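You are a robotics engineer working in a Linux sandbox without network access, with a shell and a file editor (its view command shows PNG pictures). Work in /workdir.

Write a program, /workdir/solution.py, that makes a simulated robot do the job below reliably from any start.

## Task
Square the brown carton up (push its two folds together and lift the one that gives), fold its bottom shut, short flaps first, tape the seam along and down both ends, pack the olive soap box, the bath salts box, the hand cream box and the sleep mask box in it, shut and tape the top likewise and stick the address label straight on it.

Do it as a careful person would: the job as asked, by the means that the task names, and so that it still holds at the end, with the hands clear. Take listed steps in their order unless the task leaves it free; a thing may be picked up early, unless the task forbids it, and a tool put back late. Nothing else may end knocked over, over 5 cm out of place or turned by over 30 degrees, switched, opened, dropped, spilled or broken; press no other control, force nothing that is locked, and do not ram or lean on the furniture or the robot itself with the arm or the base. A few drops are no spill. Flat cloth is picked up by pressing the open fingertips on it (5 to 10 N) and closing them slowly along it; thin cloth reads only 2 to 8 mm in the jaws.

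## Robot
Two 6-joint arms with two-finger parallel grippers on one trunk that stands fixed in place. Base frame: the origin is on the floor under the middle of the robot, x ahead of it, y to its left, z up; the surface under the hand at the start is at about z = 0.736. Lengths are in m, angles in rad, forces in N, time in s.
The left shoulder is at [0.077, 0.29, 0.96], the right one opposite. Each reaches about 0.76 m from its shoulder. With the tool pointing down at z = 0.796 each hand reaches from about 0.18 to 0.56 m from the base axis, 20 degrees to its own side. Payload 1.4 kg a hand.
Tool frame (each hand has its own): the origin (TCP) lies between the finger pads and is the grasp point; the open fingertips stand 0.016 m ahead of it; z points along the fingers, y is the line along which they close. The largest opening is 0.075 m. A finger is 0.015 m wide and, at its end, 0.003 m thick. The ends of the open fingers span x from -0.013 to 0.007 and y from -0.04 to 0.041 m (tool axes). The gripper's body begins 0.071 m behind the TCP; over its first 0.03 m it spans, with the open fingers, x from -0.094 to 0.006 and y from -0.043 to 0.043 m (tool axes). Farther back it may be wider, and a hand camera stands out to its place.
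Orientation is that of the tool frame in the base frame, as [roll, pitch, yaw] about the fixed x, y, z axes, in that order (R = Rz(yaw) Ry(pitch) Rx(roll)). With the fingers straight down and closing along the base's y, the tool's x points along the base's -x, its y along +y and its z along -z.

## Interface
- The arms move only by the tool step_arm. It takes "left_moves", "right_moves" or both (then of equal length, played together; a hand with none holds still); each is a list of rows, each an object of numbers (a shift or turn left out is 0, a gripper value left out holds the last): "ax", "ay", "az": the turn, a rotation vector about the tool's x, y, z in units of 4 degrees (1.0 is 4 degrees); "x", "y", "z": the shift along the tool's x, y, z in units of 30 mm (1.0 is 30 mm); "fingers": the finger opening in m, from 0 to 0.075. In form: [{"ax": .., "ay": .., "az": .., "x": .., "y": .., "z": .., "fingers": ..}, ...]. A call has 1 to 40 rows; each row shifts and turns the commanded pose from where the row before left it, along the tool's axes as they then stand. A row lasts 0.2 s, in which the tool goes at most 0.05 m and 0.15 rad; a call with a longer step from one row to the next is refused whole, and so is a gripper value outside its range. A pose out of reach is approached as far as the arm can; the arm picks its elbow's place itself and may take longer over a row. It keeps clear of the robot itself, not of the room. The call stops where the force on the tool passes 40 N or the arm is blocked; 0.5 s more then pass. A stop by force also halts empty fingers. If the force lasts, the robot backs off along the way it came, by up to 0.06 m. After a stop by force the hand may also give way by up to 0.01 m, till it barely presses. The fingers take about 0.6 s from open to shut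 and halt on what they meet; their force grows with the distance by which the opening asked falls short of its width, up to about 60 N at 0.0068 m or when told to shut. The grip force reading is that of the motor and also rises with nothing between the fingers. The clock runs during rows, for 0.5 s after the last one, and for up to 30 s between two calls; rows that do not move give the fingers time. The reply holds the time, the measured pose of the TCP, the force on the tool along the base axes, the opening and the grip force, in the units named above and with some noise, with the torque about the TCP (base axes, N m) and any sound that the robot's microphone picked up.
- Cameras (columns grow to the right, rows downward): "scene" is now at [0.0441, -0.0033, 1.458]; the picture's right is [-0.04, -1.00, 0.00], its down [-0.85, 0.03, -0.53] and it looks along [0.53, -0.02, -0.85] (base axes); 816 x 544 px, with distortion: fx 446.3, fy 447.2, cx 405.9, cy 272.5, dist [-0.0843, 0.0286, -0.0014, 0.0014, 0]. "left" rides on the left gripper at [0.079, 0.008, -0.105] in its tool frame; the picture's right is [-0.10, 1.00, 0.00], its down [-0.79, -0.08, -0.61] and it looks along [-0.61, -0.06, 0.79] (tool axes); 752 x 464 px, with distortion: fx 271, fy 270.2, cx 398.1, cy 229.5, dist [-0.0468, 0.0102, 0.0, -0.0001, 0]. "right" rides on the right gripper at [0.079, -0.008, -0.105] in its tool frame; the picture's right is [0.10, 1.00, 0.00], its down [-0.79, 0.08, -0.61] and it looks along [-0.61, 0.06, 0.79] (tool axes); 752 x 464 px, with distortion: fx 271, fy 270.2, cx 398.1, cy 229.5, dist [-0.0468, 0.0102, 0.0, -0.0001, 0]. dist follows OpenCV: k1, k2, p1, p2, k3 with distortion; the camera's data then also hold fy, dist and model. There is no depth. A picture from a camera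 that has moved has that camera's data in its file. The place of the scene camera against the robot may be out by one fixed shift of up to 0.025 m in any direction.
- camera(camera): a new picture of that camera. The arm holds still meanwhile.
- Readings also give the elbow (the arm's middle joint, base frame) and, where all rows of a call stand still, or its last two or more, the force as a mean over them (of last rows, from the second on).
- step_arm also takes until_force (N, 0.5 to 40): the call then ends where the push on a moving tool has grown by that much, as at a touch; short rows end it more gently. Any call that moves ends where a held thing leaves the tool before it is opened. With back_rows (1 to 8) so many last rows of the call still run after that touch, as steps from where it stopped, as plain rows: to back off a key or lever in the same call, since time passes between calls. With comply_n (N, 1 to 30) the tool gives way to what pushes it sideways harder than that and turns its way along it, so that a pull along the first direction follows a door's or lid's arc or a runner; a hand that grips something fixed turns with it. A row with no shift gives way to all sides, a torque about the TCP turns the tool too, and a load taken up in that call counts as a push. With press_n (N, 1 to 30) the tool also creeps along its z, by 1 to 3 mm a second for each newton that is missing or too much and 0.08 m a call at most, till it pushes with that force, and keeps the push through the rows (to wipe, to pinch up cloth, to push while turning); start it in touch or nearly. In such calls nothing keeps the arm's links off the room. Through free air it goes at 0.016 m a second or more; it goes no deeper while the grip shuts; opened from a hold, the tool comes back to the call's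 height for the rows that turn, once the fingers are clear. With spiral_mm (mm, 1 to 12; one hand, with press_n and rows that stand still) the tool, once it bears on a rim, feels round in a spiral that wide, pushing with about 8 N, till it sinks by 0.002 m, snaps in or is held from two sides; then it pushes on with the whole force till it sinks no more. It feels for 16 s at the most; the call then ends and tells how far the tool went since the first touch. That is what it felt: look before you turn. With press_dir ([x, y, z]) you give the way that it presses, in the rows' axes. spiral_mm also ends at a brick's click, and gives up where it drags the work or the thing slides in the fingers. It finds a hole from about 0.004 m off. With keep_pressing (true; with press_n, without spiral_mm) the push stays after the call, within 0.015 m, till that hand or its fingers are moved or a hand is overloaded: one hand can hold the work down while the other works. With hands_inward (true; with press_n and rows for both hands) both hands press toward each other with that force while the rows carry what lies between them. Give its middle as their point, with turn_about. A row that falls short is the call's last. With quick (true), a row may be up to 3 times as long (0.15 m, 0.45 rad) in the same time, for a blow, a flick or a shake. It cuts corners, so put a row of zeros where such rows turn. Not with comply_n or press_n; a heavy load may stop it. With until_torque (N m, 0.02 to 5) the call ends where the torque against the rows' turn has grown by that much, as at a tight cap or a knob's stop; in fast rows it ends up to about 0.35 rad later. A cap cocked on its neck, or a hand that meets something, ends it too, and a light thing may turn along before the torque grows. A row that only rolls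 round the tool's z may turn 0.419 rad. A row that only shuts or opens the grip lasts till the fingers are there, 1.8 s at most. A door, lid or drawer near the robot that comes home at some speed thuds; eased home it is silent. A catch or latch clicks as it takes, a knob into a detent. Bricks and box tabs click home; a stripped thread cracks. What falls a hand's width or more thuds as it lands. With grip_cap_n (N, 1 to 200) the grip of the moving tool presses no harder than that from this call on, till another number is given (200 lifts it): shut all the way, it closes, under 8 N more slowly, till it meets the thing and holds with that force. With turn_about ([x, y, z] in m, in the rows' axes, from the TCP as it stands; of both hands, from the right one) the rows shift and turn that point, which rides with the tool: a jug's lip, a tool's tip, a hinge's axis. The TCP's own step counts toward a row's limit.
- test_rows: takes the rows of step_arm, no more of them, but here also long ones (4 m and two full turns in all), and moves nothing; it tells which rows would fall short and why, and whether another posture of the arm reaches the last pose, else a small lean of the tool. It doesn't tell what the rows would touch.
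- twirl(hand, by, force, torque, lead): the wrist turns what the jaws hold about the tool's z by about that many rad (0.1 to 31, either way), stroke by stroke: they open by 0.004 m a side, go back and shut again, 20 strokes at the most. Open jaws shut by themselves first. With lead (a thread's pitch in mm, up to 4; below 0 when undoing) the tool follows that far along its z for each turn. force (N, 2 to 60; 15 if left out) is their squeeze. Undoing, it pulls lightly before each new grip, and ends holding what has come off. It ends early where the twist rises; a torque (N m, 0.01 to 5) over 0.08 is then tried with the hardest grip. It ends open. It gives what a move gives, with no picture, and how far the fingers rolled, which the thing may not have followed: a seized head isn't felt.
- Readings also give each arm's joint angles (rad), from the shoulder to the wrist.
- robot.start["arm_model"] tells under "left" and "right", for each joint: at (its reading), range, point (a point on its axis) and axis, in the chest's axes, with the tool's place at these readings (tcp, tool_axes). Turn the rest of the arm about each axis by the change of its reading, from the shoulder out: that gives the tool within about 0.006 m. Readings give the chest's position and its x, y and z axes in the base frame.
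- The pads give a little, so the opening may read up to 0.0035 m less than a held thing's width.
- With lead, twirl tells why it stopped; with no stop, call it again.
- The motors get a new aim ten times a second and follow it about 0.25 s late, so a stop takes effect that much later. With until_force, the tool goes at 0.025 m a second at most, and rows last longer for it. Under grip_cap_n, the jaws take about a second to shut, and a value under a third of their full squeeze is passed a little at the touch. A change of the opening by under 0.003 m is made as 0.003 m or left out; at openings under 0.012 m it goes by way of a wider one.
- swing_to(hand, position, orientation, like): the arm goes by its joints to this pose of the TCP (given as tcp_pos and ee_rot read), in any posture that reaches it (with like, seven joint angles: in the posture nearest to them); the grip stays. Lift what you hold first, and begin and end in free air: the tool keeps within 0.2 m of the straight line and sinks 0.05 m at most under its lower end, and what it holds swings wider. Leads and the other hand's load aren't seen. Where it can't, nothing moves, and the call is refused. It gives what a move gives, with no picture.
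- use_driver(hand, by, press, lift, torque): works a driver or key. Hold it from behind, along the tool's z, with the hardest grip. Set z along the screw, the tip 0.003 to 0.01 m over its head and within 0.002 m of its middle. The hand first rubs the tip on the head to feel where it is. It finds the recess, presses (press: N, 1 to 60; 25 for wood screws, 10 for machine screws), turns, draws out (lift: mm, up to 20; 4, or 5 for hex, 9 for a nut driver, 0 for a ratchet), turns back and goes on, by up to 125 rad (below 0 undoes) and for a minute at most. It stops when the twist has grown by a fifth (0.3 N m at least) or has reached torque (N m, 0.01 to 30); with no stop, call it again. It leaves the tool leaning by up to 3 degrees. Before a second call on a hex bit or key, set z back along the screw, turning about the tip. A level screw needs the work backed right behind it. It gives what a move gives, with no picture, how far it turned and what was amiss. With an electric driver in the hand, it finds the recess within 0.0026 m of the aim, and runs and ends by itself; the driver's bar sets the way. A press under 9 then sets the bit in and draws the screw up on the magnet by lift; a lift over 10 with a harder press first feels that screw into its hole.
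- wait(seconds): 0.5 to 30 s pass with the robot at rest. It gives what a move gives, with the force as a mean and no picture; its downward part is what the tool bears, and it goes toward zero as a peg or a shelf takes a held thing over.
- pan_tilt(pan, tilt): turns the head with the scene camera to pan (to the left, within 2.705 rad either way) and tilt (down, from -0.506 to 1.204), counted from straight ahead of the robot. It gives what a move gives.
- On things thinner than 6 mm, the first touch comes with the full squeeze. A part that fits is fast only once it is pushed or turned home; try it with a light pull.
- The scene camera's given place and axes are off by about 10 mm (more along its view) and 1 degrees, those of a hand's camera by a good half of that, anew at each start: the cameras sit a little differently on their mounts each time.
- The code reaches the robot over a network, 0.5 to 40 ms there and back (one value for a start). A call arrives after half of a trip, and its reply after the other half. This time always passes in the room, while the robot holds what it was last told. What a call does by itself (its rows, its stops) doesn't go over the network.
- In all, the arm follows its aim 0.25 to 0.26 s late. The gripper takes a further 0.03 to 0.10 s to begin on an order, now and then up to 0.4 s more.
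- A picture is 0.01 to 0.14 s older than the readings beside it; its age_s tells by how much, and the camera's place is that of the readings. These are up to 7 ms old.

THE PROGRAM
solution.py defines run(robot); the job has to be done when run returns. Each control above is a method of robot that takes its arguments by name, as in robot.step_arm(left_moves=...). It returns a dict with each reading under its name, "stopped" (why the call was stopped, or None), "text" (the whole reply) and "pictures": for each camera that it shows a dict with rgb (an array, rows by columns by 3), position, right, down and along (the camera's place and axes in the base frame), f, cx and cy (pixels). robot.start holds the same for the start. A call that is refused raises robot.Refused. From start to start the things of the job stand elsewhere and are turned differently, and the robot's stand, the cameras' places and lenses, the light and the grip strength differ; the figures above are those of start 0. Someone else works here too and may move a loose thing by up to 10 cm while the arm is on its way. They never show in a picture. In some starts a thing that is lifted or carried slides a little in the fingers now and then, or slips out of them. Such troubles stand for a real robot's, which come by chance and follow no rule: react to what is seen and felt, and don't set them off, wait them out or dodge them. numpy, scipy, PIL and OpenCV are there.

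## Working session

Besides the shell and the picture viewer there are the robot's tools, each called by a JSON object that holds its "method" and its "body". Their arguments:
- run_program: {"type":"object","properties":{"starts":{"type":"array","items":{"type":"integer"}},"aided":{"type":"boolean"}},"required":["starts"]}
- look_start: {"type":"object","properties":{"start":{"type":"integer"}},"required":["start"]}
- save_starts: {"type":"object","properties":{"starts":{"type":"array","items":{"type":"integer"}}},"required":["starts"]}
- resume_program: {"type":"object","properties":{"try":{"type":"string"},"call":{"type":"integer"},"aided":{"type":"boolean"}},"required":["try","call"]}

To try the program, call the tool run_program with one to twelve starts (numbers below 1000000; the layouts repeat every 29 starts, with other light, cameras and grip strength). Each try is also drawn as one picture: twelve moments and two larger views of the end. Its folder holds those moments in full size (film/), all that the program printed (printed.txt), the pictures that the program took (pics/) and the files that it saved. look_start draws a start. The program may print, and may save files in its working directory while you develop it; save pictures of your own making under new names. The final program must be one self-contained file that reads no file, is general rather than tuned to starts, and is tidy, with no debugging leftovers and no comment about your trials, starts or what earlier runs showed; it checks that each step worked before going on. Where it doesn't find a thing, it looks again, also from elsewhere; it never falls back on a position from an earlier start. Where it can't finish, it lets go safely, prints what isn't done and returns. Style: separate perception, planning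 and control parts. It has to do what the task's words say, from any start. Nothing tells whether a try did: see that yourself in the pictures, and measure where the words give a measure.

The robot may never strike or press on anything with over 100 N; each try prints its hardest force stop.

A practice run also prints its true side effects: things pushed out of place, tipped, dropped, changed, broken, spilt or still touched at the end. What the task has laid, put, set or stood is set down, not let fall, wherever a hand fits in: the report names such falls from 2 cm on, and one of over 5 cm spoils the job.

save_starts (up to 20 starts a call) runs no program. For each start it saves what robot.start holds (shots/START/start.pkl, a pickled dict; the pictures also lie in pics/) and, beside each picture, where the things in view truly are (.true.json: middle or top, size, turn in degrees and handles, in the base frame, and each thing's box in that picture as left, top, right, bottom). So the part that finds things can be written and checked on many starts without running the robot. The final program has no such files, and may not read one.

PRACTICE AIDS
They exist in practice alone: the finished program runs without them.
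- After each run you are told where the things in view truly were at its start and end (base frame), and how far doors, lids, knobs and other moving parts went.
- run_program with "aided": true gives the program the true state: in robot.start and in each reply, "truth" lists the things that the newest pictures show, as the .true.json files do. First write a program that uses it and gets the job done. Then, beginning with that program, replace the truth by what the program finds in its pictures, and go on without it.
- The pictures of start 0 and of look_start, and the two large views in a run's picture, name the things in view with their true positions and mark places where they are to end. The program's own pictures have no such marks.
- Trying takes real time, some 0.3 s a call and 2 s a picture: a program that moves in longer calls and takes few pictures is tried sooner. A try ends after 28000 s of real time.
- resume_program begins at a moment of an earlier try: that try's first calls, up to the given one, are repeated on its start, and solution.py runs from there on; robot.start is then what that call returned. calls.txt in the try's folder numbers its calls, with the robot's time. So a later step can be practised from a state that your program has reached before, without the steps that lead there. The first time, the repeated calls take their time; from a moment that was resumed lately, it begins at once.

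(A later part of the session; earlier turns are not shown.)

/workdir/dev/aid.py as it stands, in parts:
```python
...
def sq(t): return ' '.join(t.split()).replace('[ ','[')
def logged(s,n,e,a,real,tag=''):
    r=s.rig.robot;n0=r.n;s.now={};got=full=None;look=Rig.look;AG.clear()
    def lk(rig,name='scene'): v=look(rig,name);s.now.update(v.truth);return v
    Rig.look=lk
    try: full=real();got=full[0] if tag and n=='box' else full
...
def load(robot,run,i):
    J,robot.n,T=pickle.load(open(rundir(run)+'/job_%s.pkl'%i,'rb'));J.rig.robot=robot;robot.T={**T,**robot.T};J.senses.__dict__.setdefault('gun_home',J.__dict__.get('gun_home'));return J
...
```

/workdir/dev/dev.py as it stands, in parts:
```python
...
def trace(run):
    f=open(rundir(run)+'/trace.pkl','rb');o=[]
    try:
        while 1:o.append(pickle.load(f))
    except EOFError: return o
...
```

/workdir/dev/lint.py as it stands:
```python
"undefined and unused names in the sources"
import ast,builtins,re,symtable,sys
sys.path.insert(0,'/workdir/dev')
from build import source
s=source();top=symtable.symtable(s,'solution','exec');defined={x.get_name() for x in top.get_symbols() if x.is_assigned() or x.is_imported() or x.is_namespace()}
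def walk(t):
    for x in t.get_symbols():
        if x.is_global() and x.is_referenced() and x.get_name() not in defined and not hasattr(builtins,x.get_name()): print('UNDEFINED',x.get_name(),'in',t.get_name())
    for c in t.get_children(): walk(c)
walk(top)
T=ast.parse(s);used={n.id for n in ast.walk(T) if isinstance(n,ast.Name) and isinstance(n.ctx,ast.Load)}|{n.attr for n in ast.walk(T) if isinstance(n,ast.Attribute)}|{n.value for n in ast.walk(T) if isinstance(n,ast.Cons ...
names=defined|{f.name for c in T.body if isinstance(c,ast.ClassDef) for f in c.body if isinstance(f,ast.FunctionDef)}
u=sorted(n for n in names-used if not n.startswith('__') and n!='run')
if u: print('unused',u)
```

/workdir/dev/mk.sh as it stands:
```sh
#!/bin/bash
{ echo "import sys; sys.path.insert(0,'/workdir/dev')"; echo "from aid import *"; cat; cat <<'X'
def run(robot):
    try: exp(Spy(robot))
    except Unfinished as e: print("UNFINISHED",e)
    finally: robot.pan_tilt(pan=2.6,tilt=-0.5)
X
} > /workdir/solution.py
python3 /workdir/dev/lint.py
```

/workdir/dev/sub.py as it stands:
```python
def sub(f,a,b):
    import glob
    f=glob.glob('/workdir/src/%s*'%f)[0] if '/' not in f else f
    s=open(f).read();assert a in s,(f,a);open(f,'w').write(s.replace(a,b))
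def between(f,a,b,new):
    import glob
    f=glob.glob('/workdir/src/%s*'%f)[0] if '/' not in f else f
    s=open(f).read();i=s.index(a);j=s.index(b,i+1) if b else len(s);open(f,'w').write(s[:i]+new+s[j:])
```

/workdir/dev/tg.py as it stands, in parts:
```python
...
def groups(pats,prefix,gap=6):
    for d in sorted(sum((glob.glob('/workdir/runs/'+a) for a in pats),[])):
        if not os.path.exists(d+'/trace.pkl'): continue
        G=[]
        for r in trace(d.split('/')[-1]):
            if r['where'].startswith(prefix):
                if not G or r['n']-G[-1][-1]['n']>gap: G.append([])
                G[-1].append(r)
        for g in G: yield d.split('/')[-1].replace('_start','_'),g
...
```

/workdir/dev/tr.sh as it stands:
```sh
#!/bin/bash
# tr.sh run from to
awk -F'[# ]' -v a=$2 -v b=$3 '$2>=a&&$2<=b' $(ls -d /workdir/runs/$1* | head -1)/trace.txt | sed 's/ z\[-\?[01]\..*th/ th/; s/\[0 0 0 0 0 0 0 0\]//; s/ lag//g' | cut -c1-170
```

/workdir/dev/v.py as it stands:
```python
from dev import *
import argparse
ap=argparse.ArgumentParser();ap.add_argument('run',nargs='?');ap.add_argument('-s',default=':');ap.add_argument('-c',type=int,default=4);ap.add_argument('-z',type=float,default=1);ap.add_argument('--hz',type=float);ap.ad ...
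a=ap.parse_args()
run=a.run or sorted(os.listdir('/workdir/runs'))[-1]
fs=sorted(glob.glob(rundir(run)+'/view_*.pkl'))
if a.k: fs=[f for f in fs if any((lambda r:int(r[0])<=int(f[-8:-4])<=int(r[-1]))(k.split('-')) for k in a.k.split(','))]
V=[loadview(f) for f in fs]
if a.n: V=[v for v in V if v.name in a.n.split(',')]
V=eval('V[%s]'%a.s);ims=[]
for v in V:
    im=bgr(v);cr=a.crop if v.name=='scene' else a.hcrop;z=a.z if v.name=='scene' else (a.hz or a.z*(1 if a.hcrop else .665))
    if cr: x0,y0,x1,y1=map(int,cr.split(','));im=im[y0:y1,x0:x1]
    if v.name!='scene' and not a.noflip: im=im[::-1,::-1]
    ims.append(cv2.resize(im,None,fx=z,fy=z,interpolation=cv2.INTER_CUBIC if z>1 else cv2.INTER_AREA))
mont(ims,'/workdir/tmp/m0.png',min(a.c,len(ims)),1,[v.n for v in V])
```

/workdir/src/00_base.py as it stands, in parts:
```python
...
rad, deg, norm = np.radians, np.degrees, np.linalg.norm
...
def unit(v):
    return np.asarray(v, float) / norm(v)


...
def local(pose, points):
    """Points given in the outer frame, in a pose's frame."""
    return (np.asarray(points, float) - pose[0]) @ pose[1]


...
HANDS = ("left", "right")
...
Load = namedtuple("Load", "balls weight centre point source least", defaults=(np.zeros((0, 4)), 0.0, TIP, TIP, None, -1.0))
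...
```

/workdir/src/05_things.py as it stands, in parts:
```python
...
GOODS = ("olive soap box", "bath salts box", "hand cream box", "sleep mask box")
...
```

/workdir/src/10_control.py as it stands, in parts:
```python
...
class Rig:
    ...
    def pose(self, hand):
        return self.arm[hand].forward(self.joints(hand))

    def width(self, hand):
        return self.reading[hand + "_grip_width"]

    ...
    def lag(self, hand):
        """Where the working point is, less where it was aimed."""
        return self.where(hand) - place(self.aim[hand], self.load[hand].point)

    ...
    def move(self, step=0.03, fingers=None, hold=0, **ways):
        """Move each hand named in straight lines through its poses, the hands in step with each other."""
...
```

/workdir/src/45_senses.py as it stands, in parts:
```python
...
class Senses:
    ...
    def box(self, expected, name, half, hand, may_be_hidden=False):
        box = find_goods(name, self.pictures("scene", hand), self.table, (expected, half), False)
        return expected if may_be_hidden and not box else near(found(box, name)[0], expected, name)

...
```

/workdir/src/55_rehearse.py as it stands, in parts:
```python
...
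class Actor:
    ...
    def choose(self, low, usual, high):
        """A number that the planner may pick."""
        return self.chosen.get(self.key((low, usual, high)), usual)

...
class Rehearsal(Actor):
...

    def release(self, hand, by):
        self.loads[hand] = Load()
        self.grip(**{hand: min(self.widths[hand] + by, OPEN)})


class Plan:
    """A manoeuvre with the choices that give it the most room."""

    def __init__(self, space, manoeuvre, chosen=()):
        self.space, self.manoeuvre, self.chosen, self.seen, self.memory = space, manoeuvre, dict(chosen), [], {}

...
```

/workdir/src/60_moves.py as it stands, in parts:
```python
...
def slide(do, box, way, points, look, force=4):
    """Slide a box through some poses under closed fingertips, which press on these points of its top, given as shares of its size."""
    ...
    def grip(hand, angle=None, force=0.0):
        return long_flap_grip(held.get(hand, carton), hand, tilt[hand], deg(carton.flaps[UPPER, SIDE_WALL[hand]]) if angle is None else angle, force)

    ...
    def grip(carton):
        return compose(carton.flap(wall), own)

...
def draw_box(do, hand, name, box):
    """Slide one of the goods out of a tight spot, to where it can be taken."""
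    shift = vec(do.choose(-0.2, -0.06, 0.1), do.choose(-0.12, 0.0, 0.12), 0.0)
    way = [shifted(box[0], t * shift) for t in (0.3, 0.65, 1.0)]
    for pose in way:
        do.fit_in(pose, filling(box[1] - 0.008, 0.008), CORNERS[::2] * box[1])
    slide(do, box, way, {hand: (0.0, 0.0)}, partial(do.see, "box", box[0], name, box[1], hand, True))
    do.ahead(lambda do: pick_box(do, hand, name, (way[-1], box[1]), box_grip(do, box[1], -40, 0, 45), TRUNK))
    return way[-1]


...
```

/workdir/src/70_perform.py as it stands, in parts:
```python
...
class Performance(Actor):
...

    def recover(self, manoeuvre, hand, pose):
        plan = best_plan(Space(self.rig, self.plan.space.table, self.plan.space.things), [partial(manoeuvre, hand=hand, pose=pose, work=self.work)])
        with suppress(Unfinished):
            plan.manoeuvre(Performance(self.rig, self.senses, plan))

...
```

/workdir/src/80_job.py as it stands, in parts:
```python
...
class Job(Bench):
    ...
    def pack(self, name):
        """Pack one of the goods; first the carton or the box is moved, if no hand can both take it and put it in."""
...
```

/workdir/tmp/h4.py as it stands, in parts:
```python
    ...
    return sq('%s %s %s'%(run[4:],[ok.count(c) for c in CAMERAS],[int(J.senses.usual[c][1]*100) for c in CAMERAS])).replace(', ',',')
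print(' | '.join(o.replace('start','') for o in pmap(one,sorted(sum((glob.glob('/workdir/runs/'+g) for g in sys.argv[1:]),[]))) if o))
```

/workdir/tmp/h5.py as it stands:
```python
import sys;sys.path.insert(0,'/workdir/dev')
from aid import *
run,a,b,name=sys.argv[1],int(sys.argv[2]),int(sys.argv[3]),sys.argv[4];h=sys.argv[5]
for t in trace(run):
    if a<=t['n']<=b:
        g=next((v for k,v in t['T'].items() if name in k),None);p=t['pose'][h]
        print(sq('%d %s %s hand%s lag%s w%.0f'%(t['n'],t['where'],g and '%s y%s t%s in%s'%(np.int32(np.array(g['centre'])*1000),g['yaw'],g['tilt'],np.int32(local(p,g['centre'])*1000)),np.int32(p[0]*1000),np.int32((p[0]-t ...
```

View /workdir/tmp/m0.png

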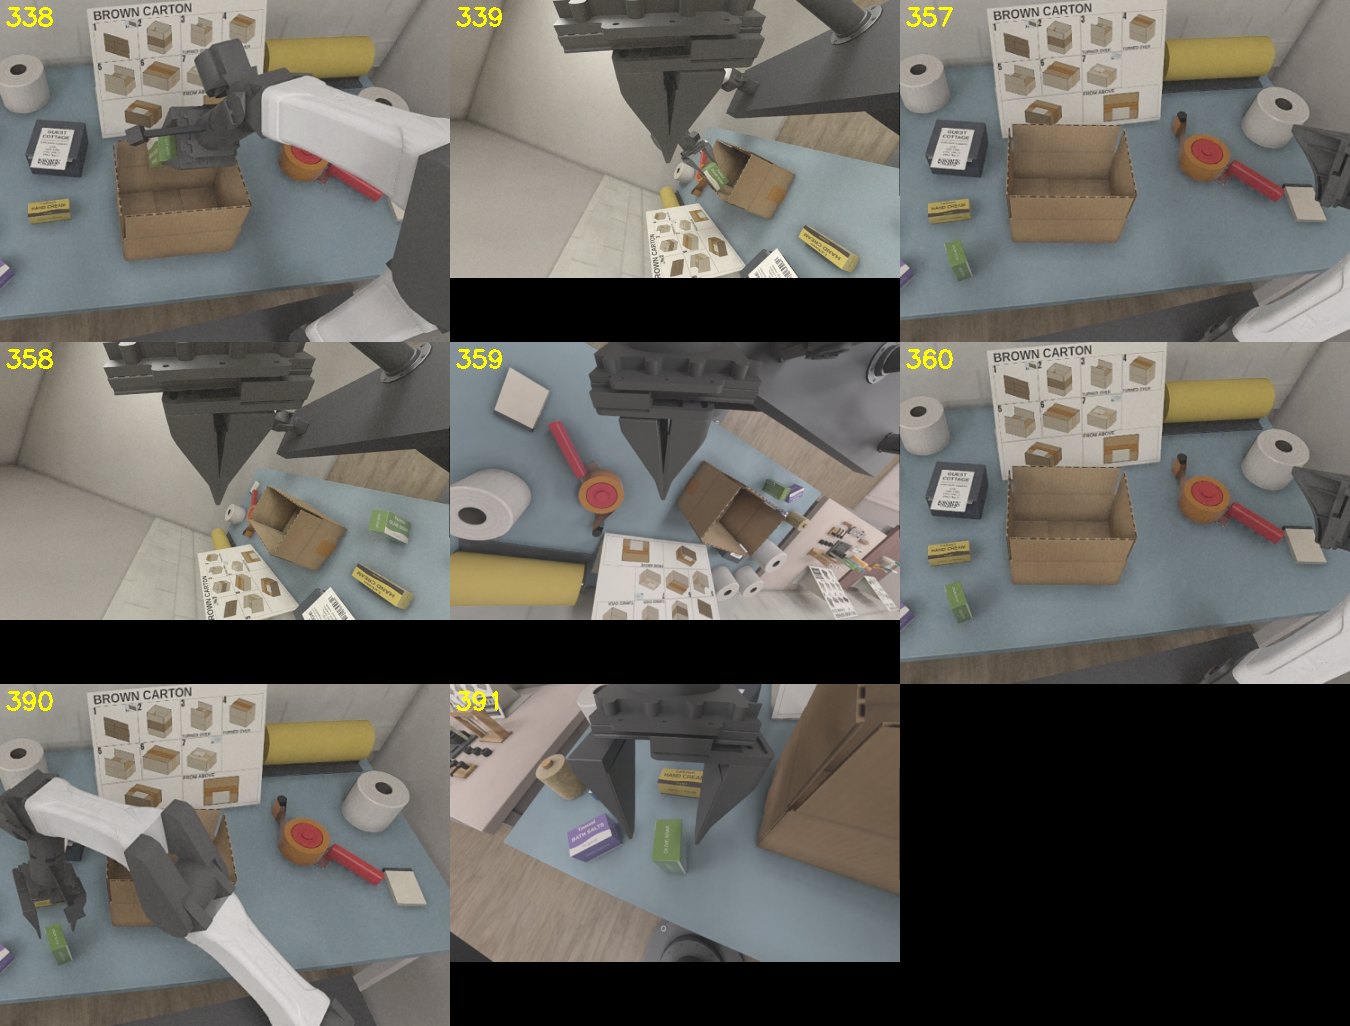

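```bash
cd /workdir && cat > tmp/h6.py <<'E'
import sys;sys.path.insert(0,'/workdir/dev')
from aid import *
rows=[]
for d in sorted(sum((glob.glob('/workdir/runs/'+g) for g in sys.argv[1:]),[])):
    run=os.path.basename(d)
    if not os.path.exists(d+'/trace.pkl'): continue
    cur={}
    for t in trace(run):
        for h in HANDS:
            L=t['load'][h];p=t['pose'][h]
            if L.weight==1.0:
                if h not in cur:
                    names=[n for n in GOODS if n in t['T']]
                    if not names: continue
                    n=min(names,key=lambda n:norm(p[0]-t['T'][n]['centre']));cur[h]=dict(run=run,n=t['n'],name=n,seq=[])
                g=t['T'].get(cur[h]['name'])
                if g: cur[h]['seq'].append((t['n'],t['where'],local(p,g['centre'])*1000,g['tilt'],t['w'][h]*1000))
            elif h in cur: rows.append(cur.pop(h))
print(len(rows))
off=np.array([abs(r['seq'][0][2][0]) for r in rows]);print('offset pct',np.percentile(off,[25,50,75,90]))
for r in rows:
    s=r['seq'];k=next((i for i,x in enumerate(s) if norm(x[2]-s[0][2])>11),None)
    if k: print(sq('%s #%d %s from %s w%.0f -> %s(%d/%d) %s t%s w%.0f end %s t%s'%(r['run'].replace('start',''),s[k][0],r['name'][:9],np.int32(s[0][2]),s[0][4],s[k][1],k,len(s),np.int32(s[k][2]),s[k][3],s[k][4],np.int32(s[-1][2]),s[-1][3])))
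E
python3 tmp/h6.py '096_*' '098_*' '101_*' '105_*' '108_*' '110_*'; grep -n "GOODS\|SIZES" src/05_things.py src/35_outlines.py | head; sed -n '/^def find_goods/,/^def /p' src/35_outlines.py
```

```text
544
offset pct [ 3.2306  7.4274 13.0886 19.1448]
096_69 #543 sleep mas from [2 -7 8] w46 -> put_box:603(3/7) [11 0 8] t3 w46 end [11 0 8] t2
096_70 #399 olive soa from [8 6 11] w46 -> put_box:603(4/7) [2 -1 5] t25 w46 end [1 -1 5] t26
096_70 #533 hand crea from [6 7 11] w32 -> put_box:604(8/9) [3 -2 6] t2 w32 end [3 -2 6] t2
096_73 #450 bath salt from [3 -5 12] w42 -> put_box:600(1/8) [6 5 12] t20 w42 end [6 2 12] t20
096_82 #334 olive soa from [-10 7 6] w46 -> put_box:600(1/6) [3 8 3] t8 w46 end [3 8 2] t8
096_82 #356 olive soa from [3 -6 3] w46 -> put_box:600(1/6) [22 -4 7] t28 w46 end [22 -4 7] t26
096_82 #405 bath salt from [1 -6 3] w43 -> put_box:603(4/6) [0 4 4] t23 w43 end [-2 4 5] t25
096_82 #442 hand crea from [8 -7 7] w31 -> put_box:600(1/6) [23 -3 14] t11 w31 end [22 -5 15] t1
096_82 #465 sleep mas from [4 -8 3] w47 -> put_box:600(1/5) [3 8 5] t10 w47 end [2 9 4] t10
096_83 #395 olive soa from [3 -12 67] w21 -> put_back:755(5/73) [8 -5 26] t0 w1 end [-52 -43 10] t0
096_86 #84 hand crea from [6 7 3] w33 -> put_box:600(1/8) [12 -2 0] t22 w33 end [13 -2 -1] t20
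096_86 #502 hand crea from [10 -3 8] w33 -> put_box:600(3/7) [1 1 4] t1 w33 end [2 0 5] t0
096_88 #385 bath salt from [-10 -3 62] w39 -> put_box:600(1/3) [-18 1 68] t0 w27 end [-13 -6 71] t0
098_91 #337 olive soa from [7 0 11] w50 -> put_box:642(1/3) [-48 -2 199] t0 w36 end [-53 -1 199] t0
098_93 #441 hand crea from [33 4 4] w32 -> put_box:642(1/8) [17 12 3] t14 w32 end [19 11 1] t10
098_95 #339 olive soa from [17 -6 9] w46 -> put_box:642(1/5) [2 2 7] t26 w46 end [3 0 4] t24
098_95 #450 hand crea from [15 -6 12] w31 -> put_box:642(1/7) [-6 2 9] t5 w31 end [-7 0 5] t2
098_97 #509 hand crea from [14 -2 8] w35 -> put_box:645(4/9) [12 -1 -7] t45 w34 end [11 0 -9] t50
098_97 #561 sleep mas from [25 0 18] w52 -> put_box:646(7/13) [6 3 -12] t90 w51 end [9 -2 -17] t86
098_99 #496 hand crea from [4 -7 9] w32 -> put_box:642(1/14) [-7 -1 3] t11 w32 end [12 -8 12] t2
101_102 #96 olive soa from [20 -2 12] w46 -> put_box:661(1/8) [10 0 8] t3 w46 end [9 0 7] t3
101_102 #446 olive soa from [18 6 9] w46 -> put_box:661(1/10) [9 -1 6] t28 w45 end [8 0 10] t27
101_102 #547 hand crea from [9 6 7] w31 -> put_box:661(1/10) [2 -1 5] t1 w31 end [2 0 4] t2
101_102 #600 sleep mas from [-6 -9 6] w47 -> put_box:664(4/8) [1 -1 6] t3 w47 end [1 -1 5] t4
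101_105 #444 olive soa from [30 -3 13] w52 -> put_box:661(2/9) [20 0 9] t24 w52 end [22 -1 9] t21
101_105 #547 hand crea from [14 -3 10] w36 -> put_box:661(2/8) [3 0 4] t4 w36 end [4 -1 5] t3
101_105 #624 sleep mas from [22 3 12] w53 -> put_box:661(1/9) [6 0 9] t20 w53 end [9 0 8] t2
101_108 #492 sleep mas from [5 -6 6] w50 -> put_box:664(3/6) [13 1 6] t5 w50 end [14 0 6] t5
101_111 #458 olive soa from [-11 7 8] w46 -> put_box:661(1/8) [6 12 8] t1 w46 end [7 13 8] t1
101_111 #480 olive soa from [13 -9 7] w46 -> put_box:661(1/9) [32 0 13] t28 w46 end [33 0 14] t22
101_111 #532 bath salt from [12 16 9] w43 -> put_box:661(1/9) [5 0 2] t33 w43 end [4 1 1] t28
101_111 #585 hand crea from [5 -9 6] w31 -> put_box:661(1/8) [22 0 15] t1 w31 end [23 1 15] t1
101_111 #611 sleep mas from [11 -8 4] w47 -> put_box:661(1/9) [3 13 8] t3 w47 end [4 12 8] t1
101_111 #636 sleep mas from [0 16 13] w48 -> put_box:661(1/8) [-7 0 7] t6 w48 end [-6 -1 6] t4
105_121 #349 olive soa from [15 4 26] w51 -> put_box:667(8/9) [13 0 15] t31 w51 end [13 0 15] t31
105_121 #490 hand crea from [-1 3 33] w35 -> put_back:822(11/13) [19 3 16] t34 w35 end [19 3 15] t35
105_121 #553 sleep mas from [8 -2 5] w53 -> put_box:662(1/7) [4 -2 26] t36 w53 end [6 -1 22] t20
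105_124 #384 olive soa from [26 -2 7] w46 -> put_box:662(1/7) [13 0 7] t28 w46 end [13 0 5] t24
105_124 #431 bath salt from [12 -2 14] w42 -> put_box:662(1/8) [0 0 13] t28 w42 end [0 -1 12] t22
105_124 #481 hand crea from [15 -3 12] w32 -> put_box:662(1/5) [3 0 8] t2 w32 end [3 0 7] t2
105_179 #483 olive soa from [23 5 22] w52 -> put_box:667(6/7) [22 -1 13] t27 w52 end [22 -1 13] t27
108_126 #420 olive soa from [12 2 34] w50 -> put_box:673(7/11) [18 0 22] t32 w50 end [19 0 20] t31
108_137 #336 olive soa from [24 6 10] w48 -> put_box:671(4/8) [14 1 8] t26 w48 end [14 0 8] t26
108_143 #397 bath salt from [18 -3 27] w49 -> put_box:674(7/8) [21 0 17] t18 w48 end [21 0 17] t18
108_173 #86 hand crea from [2 4 13] w33 -> put_box:671(3/6) [-3 -4 10] t25 w33 end [-4 -5 11] t25
110_127 #456 hand crea from [10 4 11] w31 -> put_box:668(1/8) [1 0 6] t4 w31 end [0 0 6] t3
110_128 #438 olive soa from [21 9 13] w46 -> put_box:668(1/8) [16 0 8] t29 w46 end [13 -1 6] t24
110_128 #533 hand crea from [10 9 15] w31 -> put_box:668(1/10) [4 -2 9] t5 w31 end [3 -1 7] t2
110_131 #511 hand crea from [12 5 9] w31 -> put_box:668(1/7) [4 0 5] t1 w31 end [2 0 5] t2
110_145 #335 olive soa from [19 0 10] w52 -> put_box:668(1/15) [-7 0 32] t83 w50 end [-9 1 35] t82
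110_145 #396 olive soa from [3 -6 27] w32 -> put_box:668(1/3) [-3 -75 222] t90 w0 end [3 -76 227] t90
110_151 #345 olive soa from [-12 2 8] w45 -> put_box:668(1/8) [0 7 5] t6 w45 end [0 8 6] t6
110_151 #370 olive soa from [8 -5 7] w45 -> put_box:668(1/7) [20 0 7] t31 w45 end [20 -1 8] t24
110_151 #441 hand crea from [22 3 11] w31 -> put_box:668(1/9) [6 11 7] t11 w31 end [10 10 6] t10
110_151 #490 sleep mas from [-22 0 3] w49 -> put_box:668(1/5) [-14 8 7] t17 w49 end [-14 9 6] t16
110_182 #351 olive soa from [13 7 22] w46 -> put_box:674(8/9) [10 0 15] t31 w46 end [10 0 15] t31
110_182 #368 bath salt from [0 5 13] w44 -> put_box:668(1/9) [-1 -7 13] t7 w44 end [0 -8 11] t6
110_182 #439 hand crea from [16 -7 12] w32 -> put_box:668(1/9) [0 0 7] t5 w32 end [0 -2 4] t4
src/05_things.py:109:GOODS = ("olive soap box", "bath salts box", "hand cream box", "sleep mask box")
src/05_things.py:110:USUAL_HALF = dict(zip(GOODS, np.array([(75, 48, 30), (70, 45, 40), (85, 34, 30), (75, 50, 26)]) / 2000))
src/35_outlines.py:78:        foreign = [picture.print_of(other) for other in GOODS if other != name] + [picture.dark(), picture.board() * (0.5 if name == GOODS[2] else 1)]
def find_goods(name, pictures, table, known=None, tumbled=True):
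    """One of the boxes as it lies on the table: pose, with x along its length, and half sizes; or None.

    A box that is `known` has kept its size and, unless it may have `tumbled`, the face that it lies on."""
    half, floor = (known[1], known[0][0][2] - known[1][2]) if known else (USUAL_HALF[name], table.height)
    faces = [0] + [face for face in (1, 2) if tumbled and abs(half[2 - face] - half[2]) > 0.004]

    def box(numbers):
        x, y, yaw, growth, face = numbers
        size = np.roll(half, int(face)) * (1 + np.clip(growth, -0.13, 0.13))
        return (vec(x, y, floor + size[2]), rot_z(yaw)), vec(max(size[:2]), min(size[:2]), size[2])

    def fit(middle):
        sights, starts = goods_sights(name, pictures, middle), [(*middle[:2], yaw, 0, face) for face in faces for yaw in rad([0, 60, 120])]
        numbers, quality = fit_outline(lambda numbers: [corners(box(numbers))], sights, starts, (0.012, 0.012, 0.5, 0.0 if known else 0.06, 0))
        place_is_taken = bool(known) and table.clearance(box(numbers)[0][0][None])[0] < 0
        return numbers, quality - 0.1 * place_is_taken

    numbers, quality = max(map(fit, spot_goods(name, pictures, table)), key=lambda one: one[1], default=(None, 0.0))
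    if quality < 0.23:
        return None
    if known and known[0][1][:, 0] @ rot_z(numbers[2])[:, 0] < 0:
        numbers[2] += np.pi
    return box(numbers)


def fit_gun(pictures, pose, start, spread, prior):
```

```bash
cd /workdir && python3 tmp/h5.py 110_start128 549 566 mask left; bash dev/tr.sh 110_start128 549 702 | grep " box d"; sed -n '/^def slide/,/^def /p' src/60_moves.py;  rm -f tmp/m0.png; python3 dev/v.py 110_start128 -k 549-554,634-636 -c 3 --crop 150,20,650,400 -z 0.9
```

```text
550 slide:45 [748 125 754] y137.0 t0 in[1 -24 41] hand[737 137 799] lag[0 0 -3] w0
551 slide:45 [748 125 754] y137.0 t0 in[0 -24 42] hand[737 139 799] lag[0 0 -2] w0
552 slide:45 [748 125 754] y137.0 t0 in[2 -29 43] hand[739 138 804] lag[0 0 1] w0
555 slide:48 [748 125 754] y137.0 t0 in[-2 -11 27] hand[738 137 779] lag[0 0 2] w0
556 slide:48 [748 125 754] y137.0 t0 in[-3 -6 24] hand[737 137 773] lag[-1 -1 -3] w0
557 slide:50 [748 125 753] y137.0 t0 in[-2 -6 25] hand[736 136 773] lag[-1 -2 -3] w0
558 slide:51 [745 123 753] y137.0 t0 in[13 4 32] hand[717 122 775] lag[-3 -5 -1] w0
559 slide:50 [745 123 753] y137.0 t0 in[13 5 32] hand[716 122 774] lag[-4 -5 -2] w0
560 slide:51 [745 123 754] y137.0 t0 in[22 46 31] hand[684 112 752] lag[-15 -1 -24] w0
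561 slide:50 [745 123 754] y137.0 t0 in[22 47 31] hand[684 112 752] lag[-16 -1 -25] w0
562 slide:51 [745 123 754] y137.0 t0 in[34 62 41] hand[664 103 752] lag[-16 3 -24] w0
563 slide:53 [745 123 754] y137.0 t0 in[37 40 49] hand[675 103 769] lag[-5 2 -7] w0
564 slide:53 [745 123 754] y137.0 t0 in[49 11 71] hand[678 100 806] lag[-2 0 0] w0
565 rest:37 [745 123 754] y137.0 t0 in[290 -239 434] hand[418 209 1219] lag[-1 0 0] w0
#554 box d[-2 -2 0] r[0 0 -2] ERR d[-3 0 0] r[0 0 -3]
#579 find box d[14 60 0] r[0 0 0] ERR d[-2 -2 0] r[0 0 -1]
#588 find box d[2 3 0] r[0 0 4] ERR d[0 1 0] r[0 0 3]
#596 box d[-4 -1 0] r[0 0 -6] ERR d[-3 0 0] r[0 0 -3]
#621 find box d[31 84 0] r[0 0 -4] ERR d[-2 -1 0] r[0 0 -1]
#630 find box d[1 0 0] r[0 0 3] ERR d[-1 0 0] r[0 0 2]
#636 box d[-3 -2 0] r[0 0 -7] ERR d[-4 -2 0] r[0 0 -5]
#661 find box d[36 97 0] r[0 0 0] ERR d[-2 -2 0] r[0 0 1]
#665 box d[-9 3 0] r[0 0 -3] ERR d[-12 0 0] r[0 0 -2]
#679 find box d[1 2 0] r[0 0 -1] ERR d[-1 0 0] r[0 0 0]
#687 box d[-2 0 0] r[0 0 -4] ERR d[-3 -1 0] r[0 0 -4]
#701 find box d[5 10 0] r[0 0 0] ERR d[1 1 0] r[0 0 -1]
def slide(do, box, way, points, look, force=4):
    """Slide a box through some poses under closed fingertips, which press on these points of its top, given as shares of its size."""
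    pose, points = box[0], {hand: vec(*point, 1.0) * box[1] for hand, point in points.items()}
    R = {hand: tool(do.choose(-110, -15 - 45 * SIDE[hand], 80), do.choose(0, 20, 55), do.choose(-90, 0, 90)) for hand in points}

    def tips(pose, lift, force, before=None):
        do.among([(pose, box[1])])
        drag = {hand: 0.4 * level(place(pose, points[hand]) - place(before, points[hand]) + 1e-6) if before else 0 * UP for hand in points}
        return {hand: pushing(touching(pose, points[hand] + lift * UP, R[hand]), force * (drag[hand] - UP)) for hand in points}

    do.mind(*(0.05 * (R[hand][2, 0] + 0.4 * abs(R[hand][2, 1]) + 0.25) for hand in points))   # the tips' camera side is slippery
    do.travel(0.0, **tips(pose, 0.025, 0))
    look()
    for share in (0, 1):
        do.move(0.012, **tips(pose, 0, share * force))
    for before, pose in zip([pose] + way, way):
        do.move(0.012, **tips(before, 0, force, blend(before, pose, -0.1)))
        do.move(0.012, **tips(pose, 0, force, before))
    for lift in (0, 0.03):
        do.move(0.012, **tips(pose, lift, 0))


def slide_carton(do, carton, box, way):
```

View /workdir/tmp/m0.png

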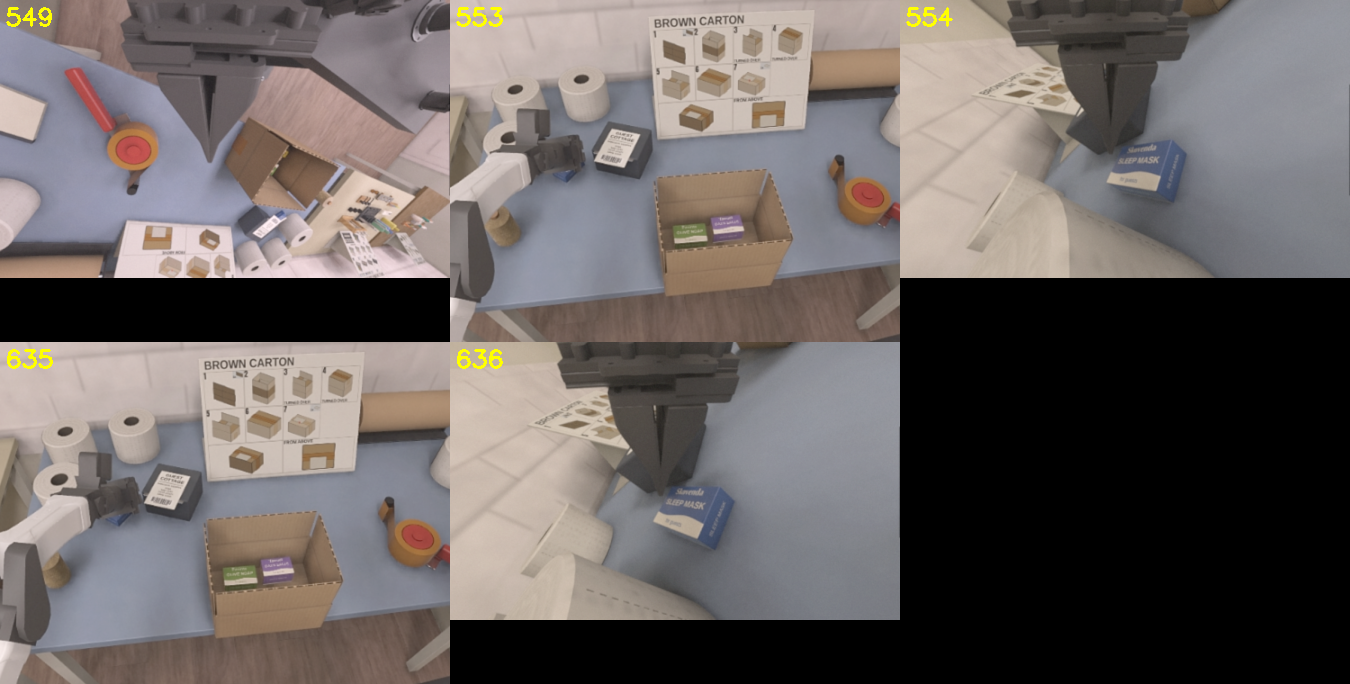

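```bash
cd /workdir && cat > tmp/h7.py <<'E'
import sys;sys.path.insert(0,'/workdir/dev')
from aid import *
for d in sorted(sum((glob.glob('/workdir/runs/'+g) for g in sys.argv[1:]),[])):
    run=os.path.basename(d)
    if not os.path.exists(d+'/trace.pkl'): continue
    for k,g in itertools.groupby(trace(run),lambda t:t['where'].split(':')[0]):
        g=list(g)
        if k!='slide' or len(g)<8: continue
        t=g[-8]
        for h in HANDS:
            p=t['pose'][h]
            for n in GOODS:
                if n in t['T'] and norm(p[0]-t['T'][n]['centre'])<.05 and n in g[-1]['T']:
                    a=np.array(t['T'][n]['centre']);b=np.array(g[-1]['T'][n]['centre']);m=g[-3]['aim'][h][0]-t['aim'][h][0]
                    print(sq('%s #%d %s %s at%s moved%s of%s up-in-tool%s drag-in-tool%s'%(run,t['n'],h,n[:8],np.round(a[:2],2),np.int32((b-a)[:2]*1000),np.int32(m[:2]*1000),np.round(p[1][2],2),np.round(unit(m)@p[1],2))))
E
python3 tmp/h7.py '08*' '096_*' '098_*' '101_*' '105_*' '108_*' '110_*'; sed -n 1,34p src/60_moves.py
```

```text
096_start69 #448 right hand cre at[0.62 -0.01] moved[-82 31] of[-84 31] up-in-tool[-0.22 0.4 -0.89] drag-in-tool[0.79 -0.46 -0.4 ]
096_start70 #547 left sleep ma at[0.75 0.12] moved[-25 -16] of[-56 -31] up-in-tool[-0.28 0.66 -0.7 ] drag-in-tool[-0.63 -0.67 -0.38]
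096_start83 #420 left olive so at[0.56 0.2 ] moved[-17 -20] of[-18 -24] up-in-tool[-0.01 -0. -1. ] drag-in-tool[-0.89 -0.45 0.01]
096_start83 #452 left olive so at[0.54 0.18] moved[-6 -16] of[-5 -20] up-in-tool[-0.01 -0. -1. ] drag-in-tool[-1. -0.04 0.01]
096_start83 #484 left olive so at[0.54 0.16] moved[0 -3] of[0 -6] up-in-tool[-0. -0. -1.] drag-in-tool[-0.95 0.32 0. ]
096_start83 #516 left olive so at[0.54 0.16] moved[5 -32] of[5 -34] up-in-tool[-0.01 -0. -1. ] drag-in-tool[-0.79 0.62 0.01]
096_start85 #367 left bath sal at[0.3 0.2] moved[-20 -49] of[-25 -55] up-in-tool[-0.14 -0.03 -0.99] drag-in-tool[-0.38 -0.92 0.08]
098_start89 #502 left sleep ma at[0.62 0.31] moved[-46 23] of[-45 25] up-in-tool[-0.19 0.16 -0.97] drag-in-tool[0.76 -0.61 -0.25]
098_start98 #403 right hand cre at[0.62 -0.01] moved[-32 38] of[-31 39] up-in-tool[-0.25 0.45 -0.86] drag-in-tool[0.9 0.43 -0.03]
105_start114 #371 left bath sal at[0.3 0.2] moved[-18 -45] of[-23 -53] up-in-tool[-0.14 -0.04 -0.99] drag-in-tool[-0.37 -0.93 0.09]
105_start118 #579 left sleep ma at[0.62 0.31] moved[-46 -33] of[-42 -34] up-in-tool[-0.05 0.18 -0.98] drag-in-tool[-0.81 -0.58 -0.07]
108_start147 #539 left sleep ma at[0.62 0.31] moved[-47 26] of[-43 26] up-in-tool[-0.21 0.18 -0.96] drag-in-tool[0.75 -0.6 -0.27]
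110_start127 #409 right hand cre at[0.62 -0.01] moved[-39 36] of[-41 39] up-in-tool[-0.21 0.43 -0.88] drag-in-tool[0.94 -0.16 -0.31]
110_start128 #557 left sleep ma at[0.75 0.12] moved[-3 -2] of[-57 -37] up-in-tool[-0.26 0.7 -0.67] drag-in-tool[-0.71 -0.61 -0.36]
110_start128 #599 left sleep ma at[0.74 0.12] moved[-4 -3] of[-84 -47] up-in-tool[-0.23 0.7 -0.68] drag-in-tool[-0.68 -0.62 -0.4 ]
110_start128 #639 left sleep ma at[0.74 0.12] moved[-5 -2] of[-97 -52] up-in-tool[-0.25 0.69 -0.68] drag-in-tool[-0.56 -0.67 -0.48]
110_start128 #690 left sleep ma at[0.74 0.12] moved[-59 -37] of[-68 -41] up-in-tool[-0.27 0.67 -0.7 ] drag-in-tool[-0.72 -0.62 -0.32]


# ======================================================================================
# Planning: the manoeuvres
# ======================================================================================
# In this part the angles of hands, flaps and the gun are in degrees, and forces in N.

FLAT_BALLS = filling(FLAT_HALF + 0.002, 0.025)
CARTON_BALLS, HANGING_BALLS = filling((0.122, 0.092, 0.0), 0.03), filling((0.15, 0.085, LONG_HINGE + FLAP), 0.03)
SKEWED_BALLS = filling((0.158, 0.092, 0.0), 0.03)
FEET = CORNERS[::2] * (0.1, 0.07, 0.0)


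def slanting(frame, along, across=0.0, roll=0.0):
    """The tool rotation that points down, leaning toward a frame's x and y; unrolled, it closes along that y."""
    return frame[1] @ rot_x(rad(across)) @ tool(0, along, roll)


def touching(frame, point, R, force=(0.0, 0.0, 0.0), at=TIP):
    """The tool pose that brings the fingertips to a point of a frame, and pushes with a force in its axes."""
    return pushing(holding(place(frame, point), R, at), frame[1] @ force)


def spot(do, height, *yaws):
    """A level pose between the arms, for the carton."""
    return vec(do.choose(0.3, 0.42, 0.62), do.choose(-0.32, -0.16, 0.0), height), rot_z(rad(do.choose(*yaws)))


def load_of(grip, balls, weight, centre=(0.0, 0.0, 0.0), point=None):
    """The load of a hand whose pose is `grip` in the frame of the thing that it holds."""
    return Load(np.column_stack([local(grip, balls[:, :3]), balls[:, 3]]), weight, local(grip, centre), TIP if point is None else local(grip, point))


def slide(do, box, way, points, look, force=4):
```

```bash
cd /workdir && cat > tmp/e.py <<'E'
import sys;sys.path.insert(0,'/workdir/dev')
from sub import *
between('70','    def release(self, hand, by):','    def recover','''    def release(self, hand, by):
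        """Open a hand by so much. If its load props it up, it first stops pushing, so that it does not spring down."""
        rig = self.rig
        rig.load[hand], rig.trim[hand] = Load(), rig.trim[hand] * (rig.load[hand].weight < 2)
        if rig.lag(hand)[2] > 0.01:
            rig.aim[hand], rig.trim[hand] = rig.pose(hand), np.zeros(6)
            rig.move(hold=2, **{hand: rig.aim[hand]})
        rig.grip(**{hand: rig.width(hand) + by})

''')
sub('60','partial(do.see, "box", box[0], name, box[1], hand, True))','partial(do.see, "box", box[0], name, box[1], hand, True), 7)')
E
python3 tmp/e.py; bash dev/mk.sh <<'E'
def exp(robot):
    J=load(robot,'110_start128',7);LOUD.append(1)
    try: J.pack(GOODS[3])
    except Unfinished as x: print(x)
E
```

```text
(no output)
```

{"method": "resume_program", "body": {"try": "110_start128", "call": 549, "aided": true}}

```text
start 128: the program ran to its end; ended at 1193 s after 30 calls; force stops 1, the hardest at 80 N; side effects: none; picture: runs/111_start128/film.png
truly, at the start (base frame, m): brown carton middle [0.518, -0.205, 0.743], turned -80.0 degrees; olive soap box middle [0.456, 0.074, 0.755], turned -109.0 degrees; brown carton inside top [0.474, -0.213, 0.825], turned -80.0 degrees; bath salts box middle [0.54, 0.114, 0.76], turned -69.0 degrees; hand cream box middle [0.59, -0.002, 0.755], turned 124.0 degrees; sleep mask box middle [0.748, 0.125, 0.754], turned 137.0 degrees; address label middle [0.729, -0.009, 0.816], turned -117.0 degrees; brown carton left bottom flap middle [0.427, -0.191, 0.75], turned to 0.0 degrees (shut 90.0, open 0.0); brown carton front bottom flap middle [0.428, -0.221, 0.743], turned to 0.0 degrees (shut 90.0, open 0.0); brown carton left wall middle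 [0.513, -0.175, 0.75], turned to 2.0 degrees (shut 90.0, open 0.0); brown carton back bottom flap middle [0.457, -0.379, 0.752], turned to 0.0 degrees (shut 90.0, open 0.0); twine spool middle [0.573, 0.273, 0.786], turned -94.0 degrees; brown carton left top flap middle [0.599, -0.16, 0.75], turned to 0.0 degrees (shut 90.0, open 0.0); brown carton back wall middle [0.547, -0.362, 0.752], turned to 178.0 degrees (shut 90.0, open 0.0); brown carton front top flap middle [0.608, -0.189, 0.743], turned to 0.0 degrees (shut 90.0, open 0.0)
truly, at the end (base frame, m): brown carton middle [0.513, -0.182, 0.794], turned -95.0 degrees; olive soap box middle [0.479, -0.136, 0.763], turned -96.0 degrees; hand cream box middle [0.407, -0.13, 0.763], turned -95.0 degrees; sleep mask box middle [0.744, 0.121, 0.754], turned 137.0 degrees; address label middle [0.729, -0.009, 0.816], turned -117.0 degrees; brown carton right top flap middle [0.422, -0.289, 0.881], turned to -0.7 degrees (shut 90.0, open 0.0); red tape gun middle [0.468, -0.595, 0.77], turned 38.0 degrees; brown carton right wall middle [0.422, -0.288, 0.794], turned to 88.9 degrees (shut 90.0, open 0.0); brown carton back top flap middle [0.35, -0.171, 0.885], turned to 0.3 degrees (shut 90.0, open 0.0); brown carton front top flap middle [0.513, -0.182, 0.885], turned to 0.9 degrees (shut 90.0, open 0.0); brown carton back wall middle [0.35, -0.171, 0.794], turned to 91.1 degrees (shut 90.0, open 0.0); brown carton left top flap middle [0.441, -0.065, 0.881], turned to -0.5 degrees (shut 90.0, open 0.0); note pad middle [0.487, -0.794, 0.747], turned -102.0 degrees
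truly, parts that move: brown carton left bottom flap turns from 90 (shut) to 0 (open) degrees: 0 at the start, -38.1 to 123.7 on the way, 89.9 at the end; brown carton front bottom flap turns from 90 (shut) to 0 (open) degrees: 0 at the start, -3.3 to 90.3 on the way, 90.2 at the end; brown carton left wall turns from 90 (shut) to 0 (open) degrees: 2 at the start, 2 to 135 on the way, 88.9 at the end; brown carton back bottom flap turns from 90 (shut) to 0 (open) degrees: 0 at the start, -1.4 to 90.3 on the way, 90.2 at the end; brown carton left top flap turns from 90 (shut) to 0 (open) degrees: 0 at the start, -0.5 to 0 on the way, -0.5 at the end; brown carton back wall turns from 90 (shut) to 0 (open) degrees: 178 at the start, 45 to 178 on the way, 91.1 at the end; brown carton front top flap turns from 90 (shut) to 0 (open) degrees: 0 at the start, -0.1 to 1.6 on the way, 0.9 at the end; brown carton back top flap turns from 90 (shut) to 0 (open) degrees: 0 at the start, -0.8 to 1.9 on the way, 0.3 at the end
> #549 draw_box (0.69 0.10 -44) 
#553 box d[-2 -2 0] r[0 0 -3] ERR d[-3 0 0] r[0 0 -4]
#578 find box d[13 58 0] r[0 0 1] ERR d[-3 -2 0] r[0 0 0]
> #578 move_box (0.43 0.00 -47) -17 pick_box:651 l.things, -16 pick_box:652 l.reach
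the arms have no room for it
```

```bash
cd /workdir && cat > tmp/e.py <<'E'
import sys;sys.path.insert(0,'/workdir/dev')
from sub import *
sub('60','do.choose(0, 20, 55), do.choose(-90, 0, 90))','do.choose(0, 20, 42), do.choose(-90, 0, 90))')
sub('60','''    slide(do, box, way, {hand: (0.0, 0.0)}, partial(do.see, "box", box[0], name, box[1], hand, True), 7)''','''    point = do.choose(-0.6, 0.0, 0.6), do.choose(-0.4, 0.0, 0.4)
    slide(do, box, way, {hand: point}, partial(do.see, "box", box[0], name, box[1], hand, True), 5)''')
E
python3 tmp/e.py; bash dev/mk.sh <<'E'
def exp(robot):
    J=load(robot,'110_start128',7);LOUD.append(1)
    try: J.pack(GOODS[3])
    except Unfinished as x: print(x)
E
```

```text
(no output)
```

{"method": "resume_program", "body": {"try": "110_start128", "call": 549, "aided": true}}

```text
start 128: the program ran to its end; ended at 1238 s after 70 calls; force stops 0; side effects: none; picture: runs/112_start128/film.png
truly, at the start (base frame, m): brown carton middle [0.518, -0.205, 0.743], turned -80.0 degrees; olive soap box middle [0.456, 0.074, 0.755], turned -109.0 degrees; brown carton inside top [0.474, -0.213, 0.825], turned -80.0 degrees; bath salts box middle [0.54, 0.114, 0.76], turned -69.0 degrees; hand cream box middle [0.59, -0.002, 0.755], turned 124.0 degrees; sleep mask box middle [0.748, 0.125, 0.754], turned 137.0 degrees; address label middle [0.729, -0.009, 0.816], turned -117.0 degrees; brown carton left bottom flap middle [0.427, -0.191, 0.75], turned to 0.0 degrees (shut 90.0, open 0.0); brown carton front bottom flap middle [0.428, -0.221, 0.743], turned to 0.0 degrees (shut 90.0, open 0.0); brown carton left wall middle [0.513, -0.175, 0.75], turned to 2.0 degrees (shut 90.0, open 0.0); brown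 carton back bottom flap middle [0.457, -0.379, 0.752], turned to 0.0 degrees (shut 90.0, open 0.0); twine spool middle [0.573, 0.273, 0.786], turned -94.0 degrees; brown carton left top flap middle [0.599, -0.16, 0.75], turned to 0.0 degrees (shut 90.0, open 0.0); brown carton back wall middle [0.547, -0.362, 0.752], turned to 178.0 degrees (shut 90.0, open 0.0); brown carton front top flap middle [0.608, -0.189, 0.743], turned to 0.0 degrees (shut 90.0, open 0.0)
truly, at the end (base frame, m): brown carton middle [0.515, -0.182, 0.794], turned -96.0 degrees; olive soap box middle [0.481, -0.136, 0.763], turned -96.0 degrees; bath salts box middle [0.481, -0.219, 0.767], turned -94.0 degrees; hand cream box middle [0.408, -0.129, 0.763], turned -96.0 degrees; sleep mask box middle [0.403, -0.221, 0.761], turned 84.0 degrees; address label middle [0.729, -0.009, 0.816], turned -117.0 degrees; brown carton right top flap middle [0.422, -0.288, 0.881], turned to -0.7 degrees (shut 90.0, open 0.0); red tape gun middle [0.468, -0.595, 0.77], turned 38.0 degrees; brown carton right wall middle [0.422, -0.287, 0.794], turned to 88.9 degrees (shut 90.0, open 0.0); brown carton back top flap middle [0.352, -0.169, 0.885], turned to 0.3 degrees (shut 90.0, open 0.0); brown carton front top flap middle [0.516, -0.182, 0.885], turned to -1.5 degrees (shut 90.0, open 0.0); brown carton right bottom flap middle [0.426, -0.247, 0.747], turned to 89.9 degrees (shut 90.0, open 0.0); brown carton back wall middle [0.351, -0.169, 0.794], turned to 91.1 degrees (shut 90.0, open 0.0); brown carton left top flap middle [0.444, -0.064, 0.881], turned to -0.6 degrees (shut 90.0, open 0.0); note pad middle [0.487, -0.794, 0.747], turned -102.0 degrees
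truly, parts that move: brown carton left bottom flap turns from 90 (shut) to 0 (open) degrees: 0 at the start, 0 to 89.9 on the way, 89.9 at the end; brown carton front bottom flap turns from 90 (shut) to 0 (open) degrees: 0 at the start, 0 to 90.2 on the way, 90.2 at the end; brown carton left wall turns from 90 (shut) to 0 (open) degrees: 2 at the start, 2 to 88.9 on the way, 88.9 at the end; brown carton back bottom flap turns from 90 (shut) to 0 (open) degrees: 0 at the start, 0 to 90.2 on the way, 90.2 at the end; brown carton left top flap turns from 90 (shut) to 0 (open) degrees: 0 at the start, -0.6 to 0 on the way, -0.6 at the end; brown carton back wall turns from 90 (shut) to 0 (open) degrees: 178 at the start, 91.1 to 178 on the way, 91.1 at the end; brown carton front top flap turns from 90 (shut) to 0 (open) degrees: 0 at the start, -3.4 to 0.9 on the way, -1.5 at the end; brown carton right top flap turns from 90 (shut) to 0 (open) degrees: -0.7 at the start, -0.7 to -0.7 on the way, -0.7 at the end
> #549 draw_box (0.70 0.10 -44) 
#554 box d[-3 -2 0] r[0 0 -3] ERR d[-4 0 0] r[0 0 -4]
#568 find box d[2 -2 0] r[0 0 0] ERR d[1 2 0] r[0 0 0]
> #568 move_box (0.43 0.00 -47) 
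#573 box d[-4 -4 0] r[0 0 0] ERR d[-3 -2 0] r[0 0 0]
#592 find box d[3 3 0] r[0 0 0] ERR d[-1 2 0] r[0 0 1]
> #592 pack (0.04 -0.02 180) 
#598 box d[4 0 0] r[0 0 1] ERR d[5 -2 0] r[0 0 2]
#609 carton d[0 1 0] r[0 0 0] th91 up[0 0 0 0] lo[87 90 88 90] ERR d[0 -1 -3] r[-2 0 0] th0 up[0 1 -1 0] lo[0 0 -2 0] ag0.58
#618 find carton d[-1 3 0] r[0 0 -1] th92 up[0 0 0 0] lo[87 90 88 90] ERR d[0 -1 -3] r[-2 0 0] th1 up[0 1 2 1] lo[0 0 0 0] ag0.66
```

{"method": "save_starts", "body": {"starts": [1000,1001,1002,1003,1004,1005,1006,1007,1008,1009,1010,1011,1012,1013,1014,1015,1016,1017,1018,1019]}}

```text
shots/1000: start.pkl, pics/000_scene.true.json, pics/000_right.true.json, pics/000_left.true.json
shots/1001: start.pkl, pics/000_scene.true.json, pics/000_right.true.json, pics/000_left.true.json
shots/1002: start.pkl, pics/000_scene.true.json, pics/000_right.true.json, pics/000_left.true.json
shots/1003: start.pkl, pics/000_scene.true.json, pics/000_right.true.json, pics/000_left.true.json
shots/1004: start.pkl, pics/000_scene.true.json, pics/000_right.true.json, pics/000_left.true.json
shots/1005: start.pkl, pics/000_scene.true.json, pics/000_right.true.json, pics/000_left.true.json
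shots/1006: start.pkl, pics/000_scene.true.json, pics/000_right.true.json, pics/000_left.true.json
shots/1007: start.pkl, pics/000_scene.true.json, pics/000_right.true.json, pics/000_left.true.json
shots/1008: start.pkl, pics/000_scene.true.json, pics/000_right.true.json, pics/000_left.true.json
shots/1009: start.pkl, pics/000_scene.true.json, pics/000_right.true.json, pics/000_left.true.json
shots/1010: start.pkl, pics/000_scene.true.json, pics/000_right.true.json, pics/000_left.true.json
shots/1011: start.pkl, pics/000_scene.true.json, pics/000_right.true.json, pics/000_left.true.json
shots/1012: start.pkl, pics/000_scene.true.json, pics/000_right.true.json, pics/000_left.true.json
shots/1013: start.pkl, pics/000_scene.true.json, pics/000_right.true.json, pics/000_left.true.json
shots/1014: start.pkl, pics/000_scene.true.json, pics/000_right.true.json, pics/000_left.true.json
shots/1015: start.pkl, pics/000_scene.true.json, pics/000_right.true.json, pics/000_left.true.json
shots/1016: start.pkl, pics/000_scene.true.json, pics/000_right.true.json, pics/000_left.true.json
shots/1017: start.pkl, pics/000_scene.true.json, pics/000_right.true.json, pics/000_left.true.json
shots/1018: start.pkl, pics/000_scene.true.json, pics/000_right.true.json, pics/000_left.true.json
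shots/1019: start.pkl, pics/000_scene.true.json, pics/000_right.true.json, pics/000_left.true.json
```

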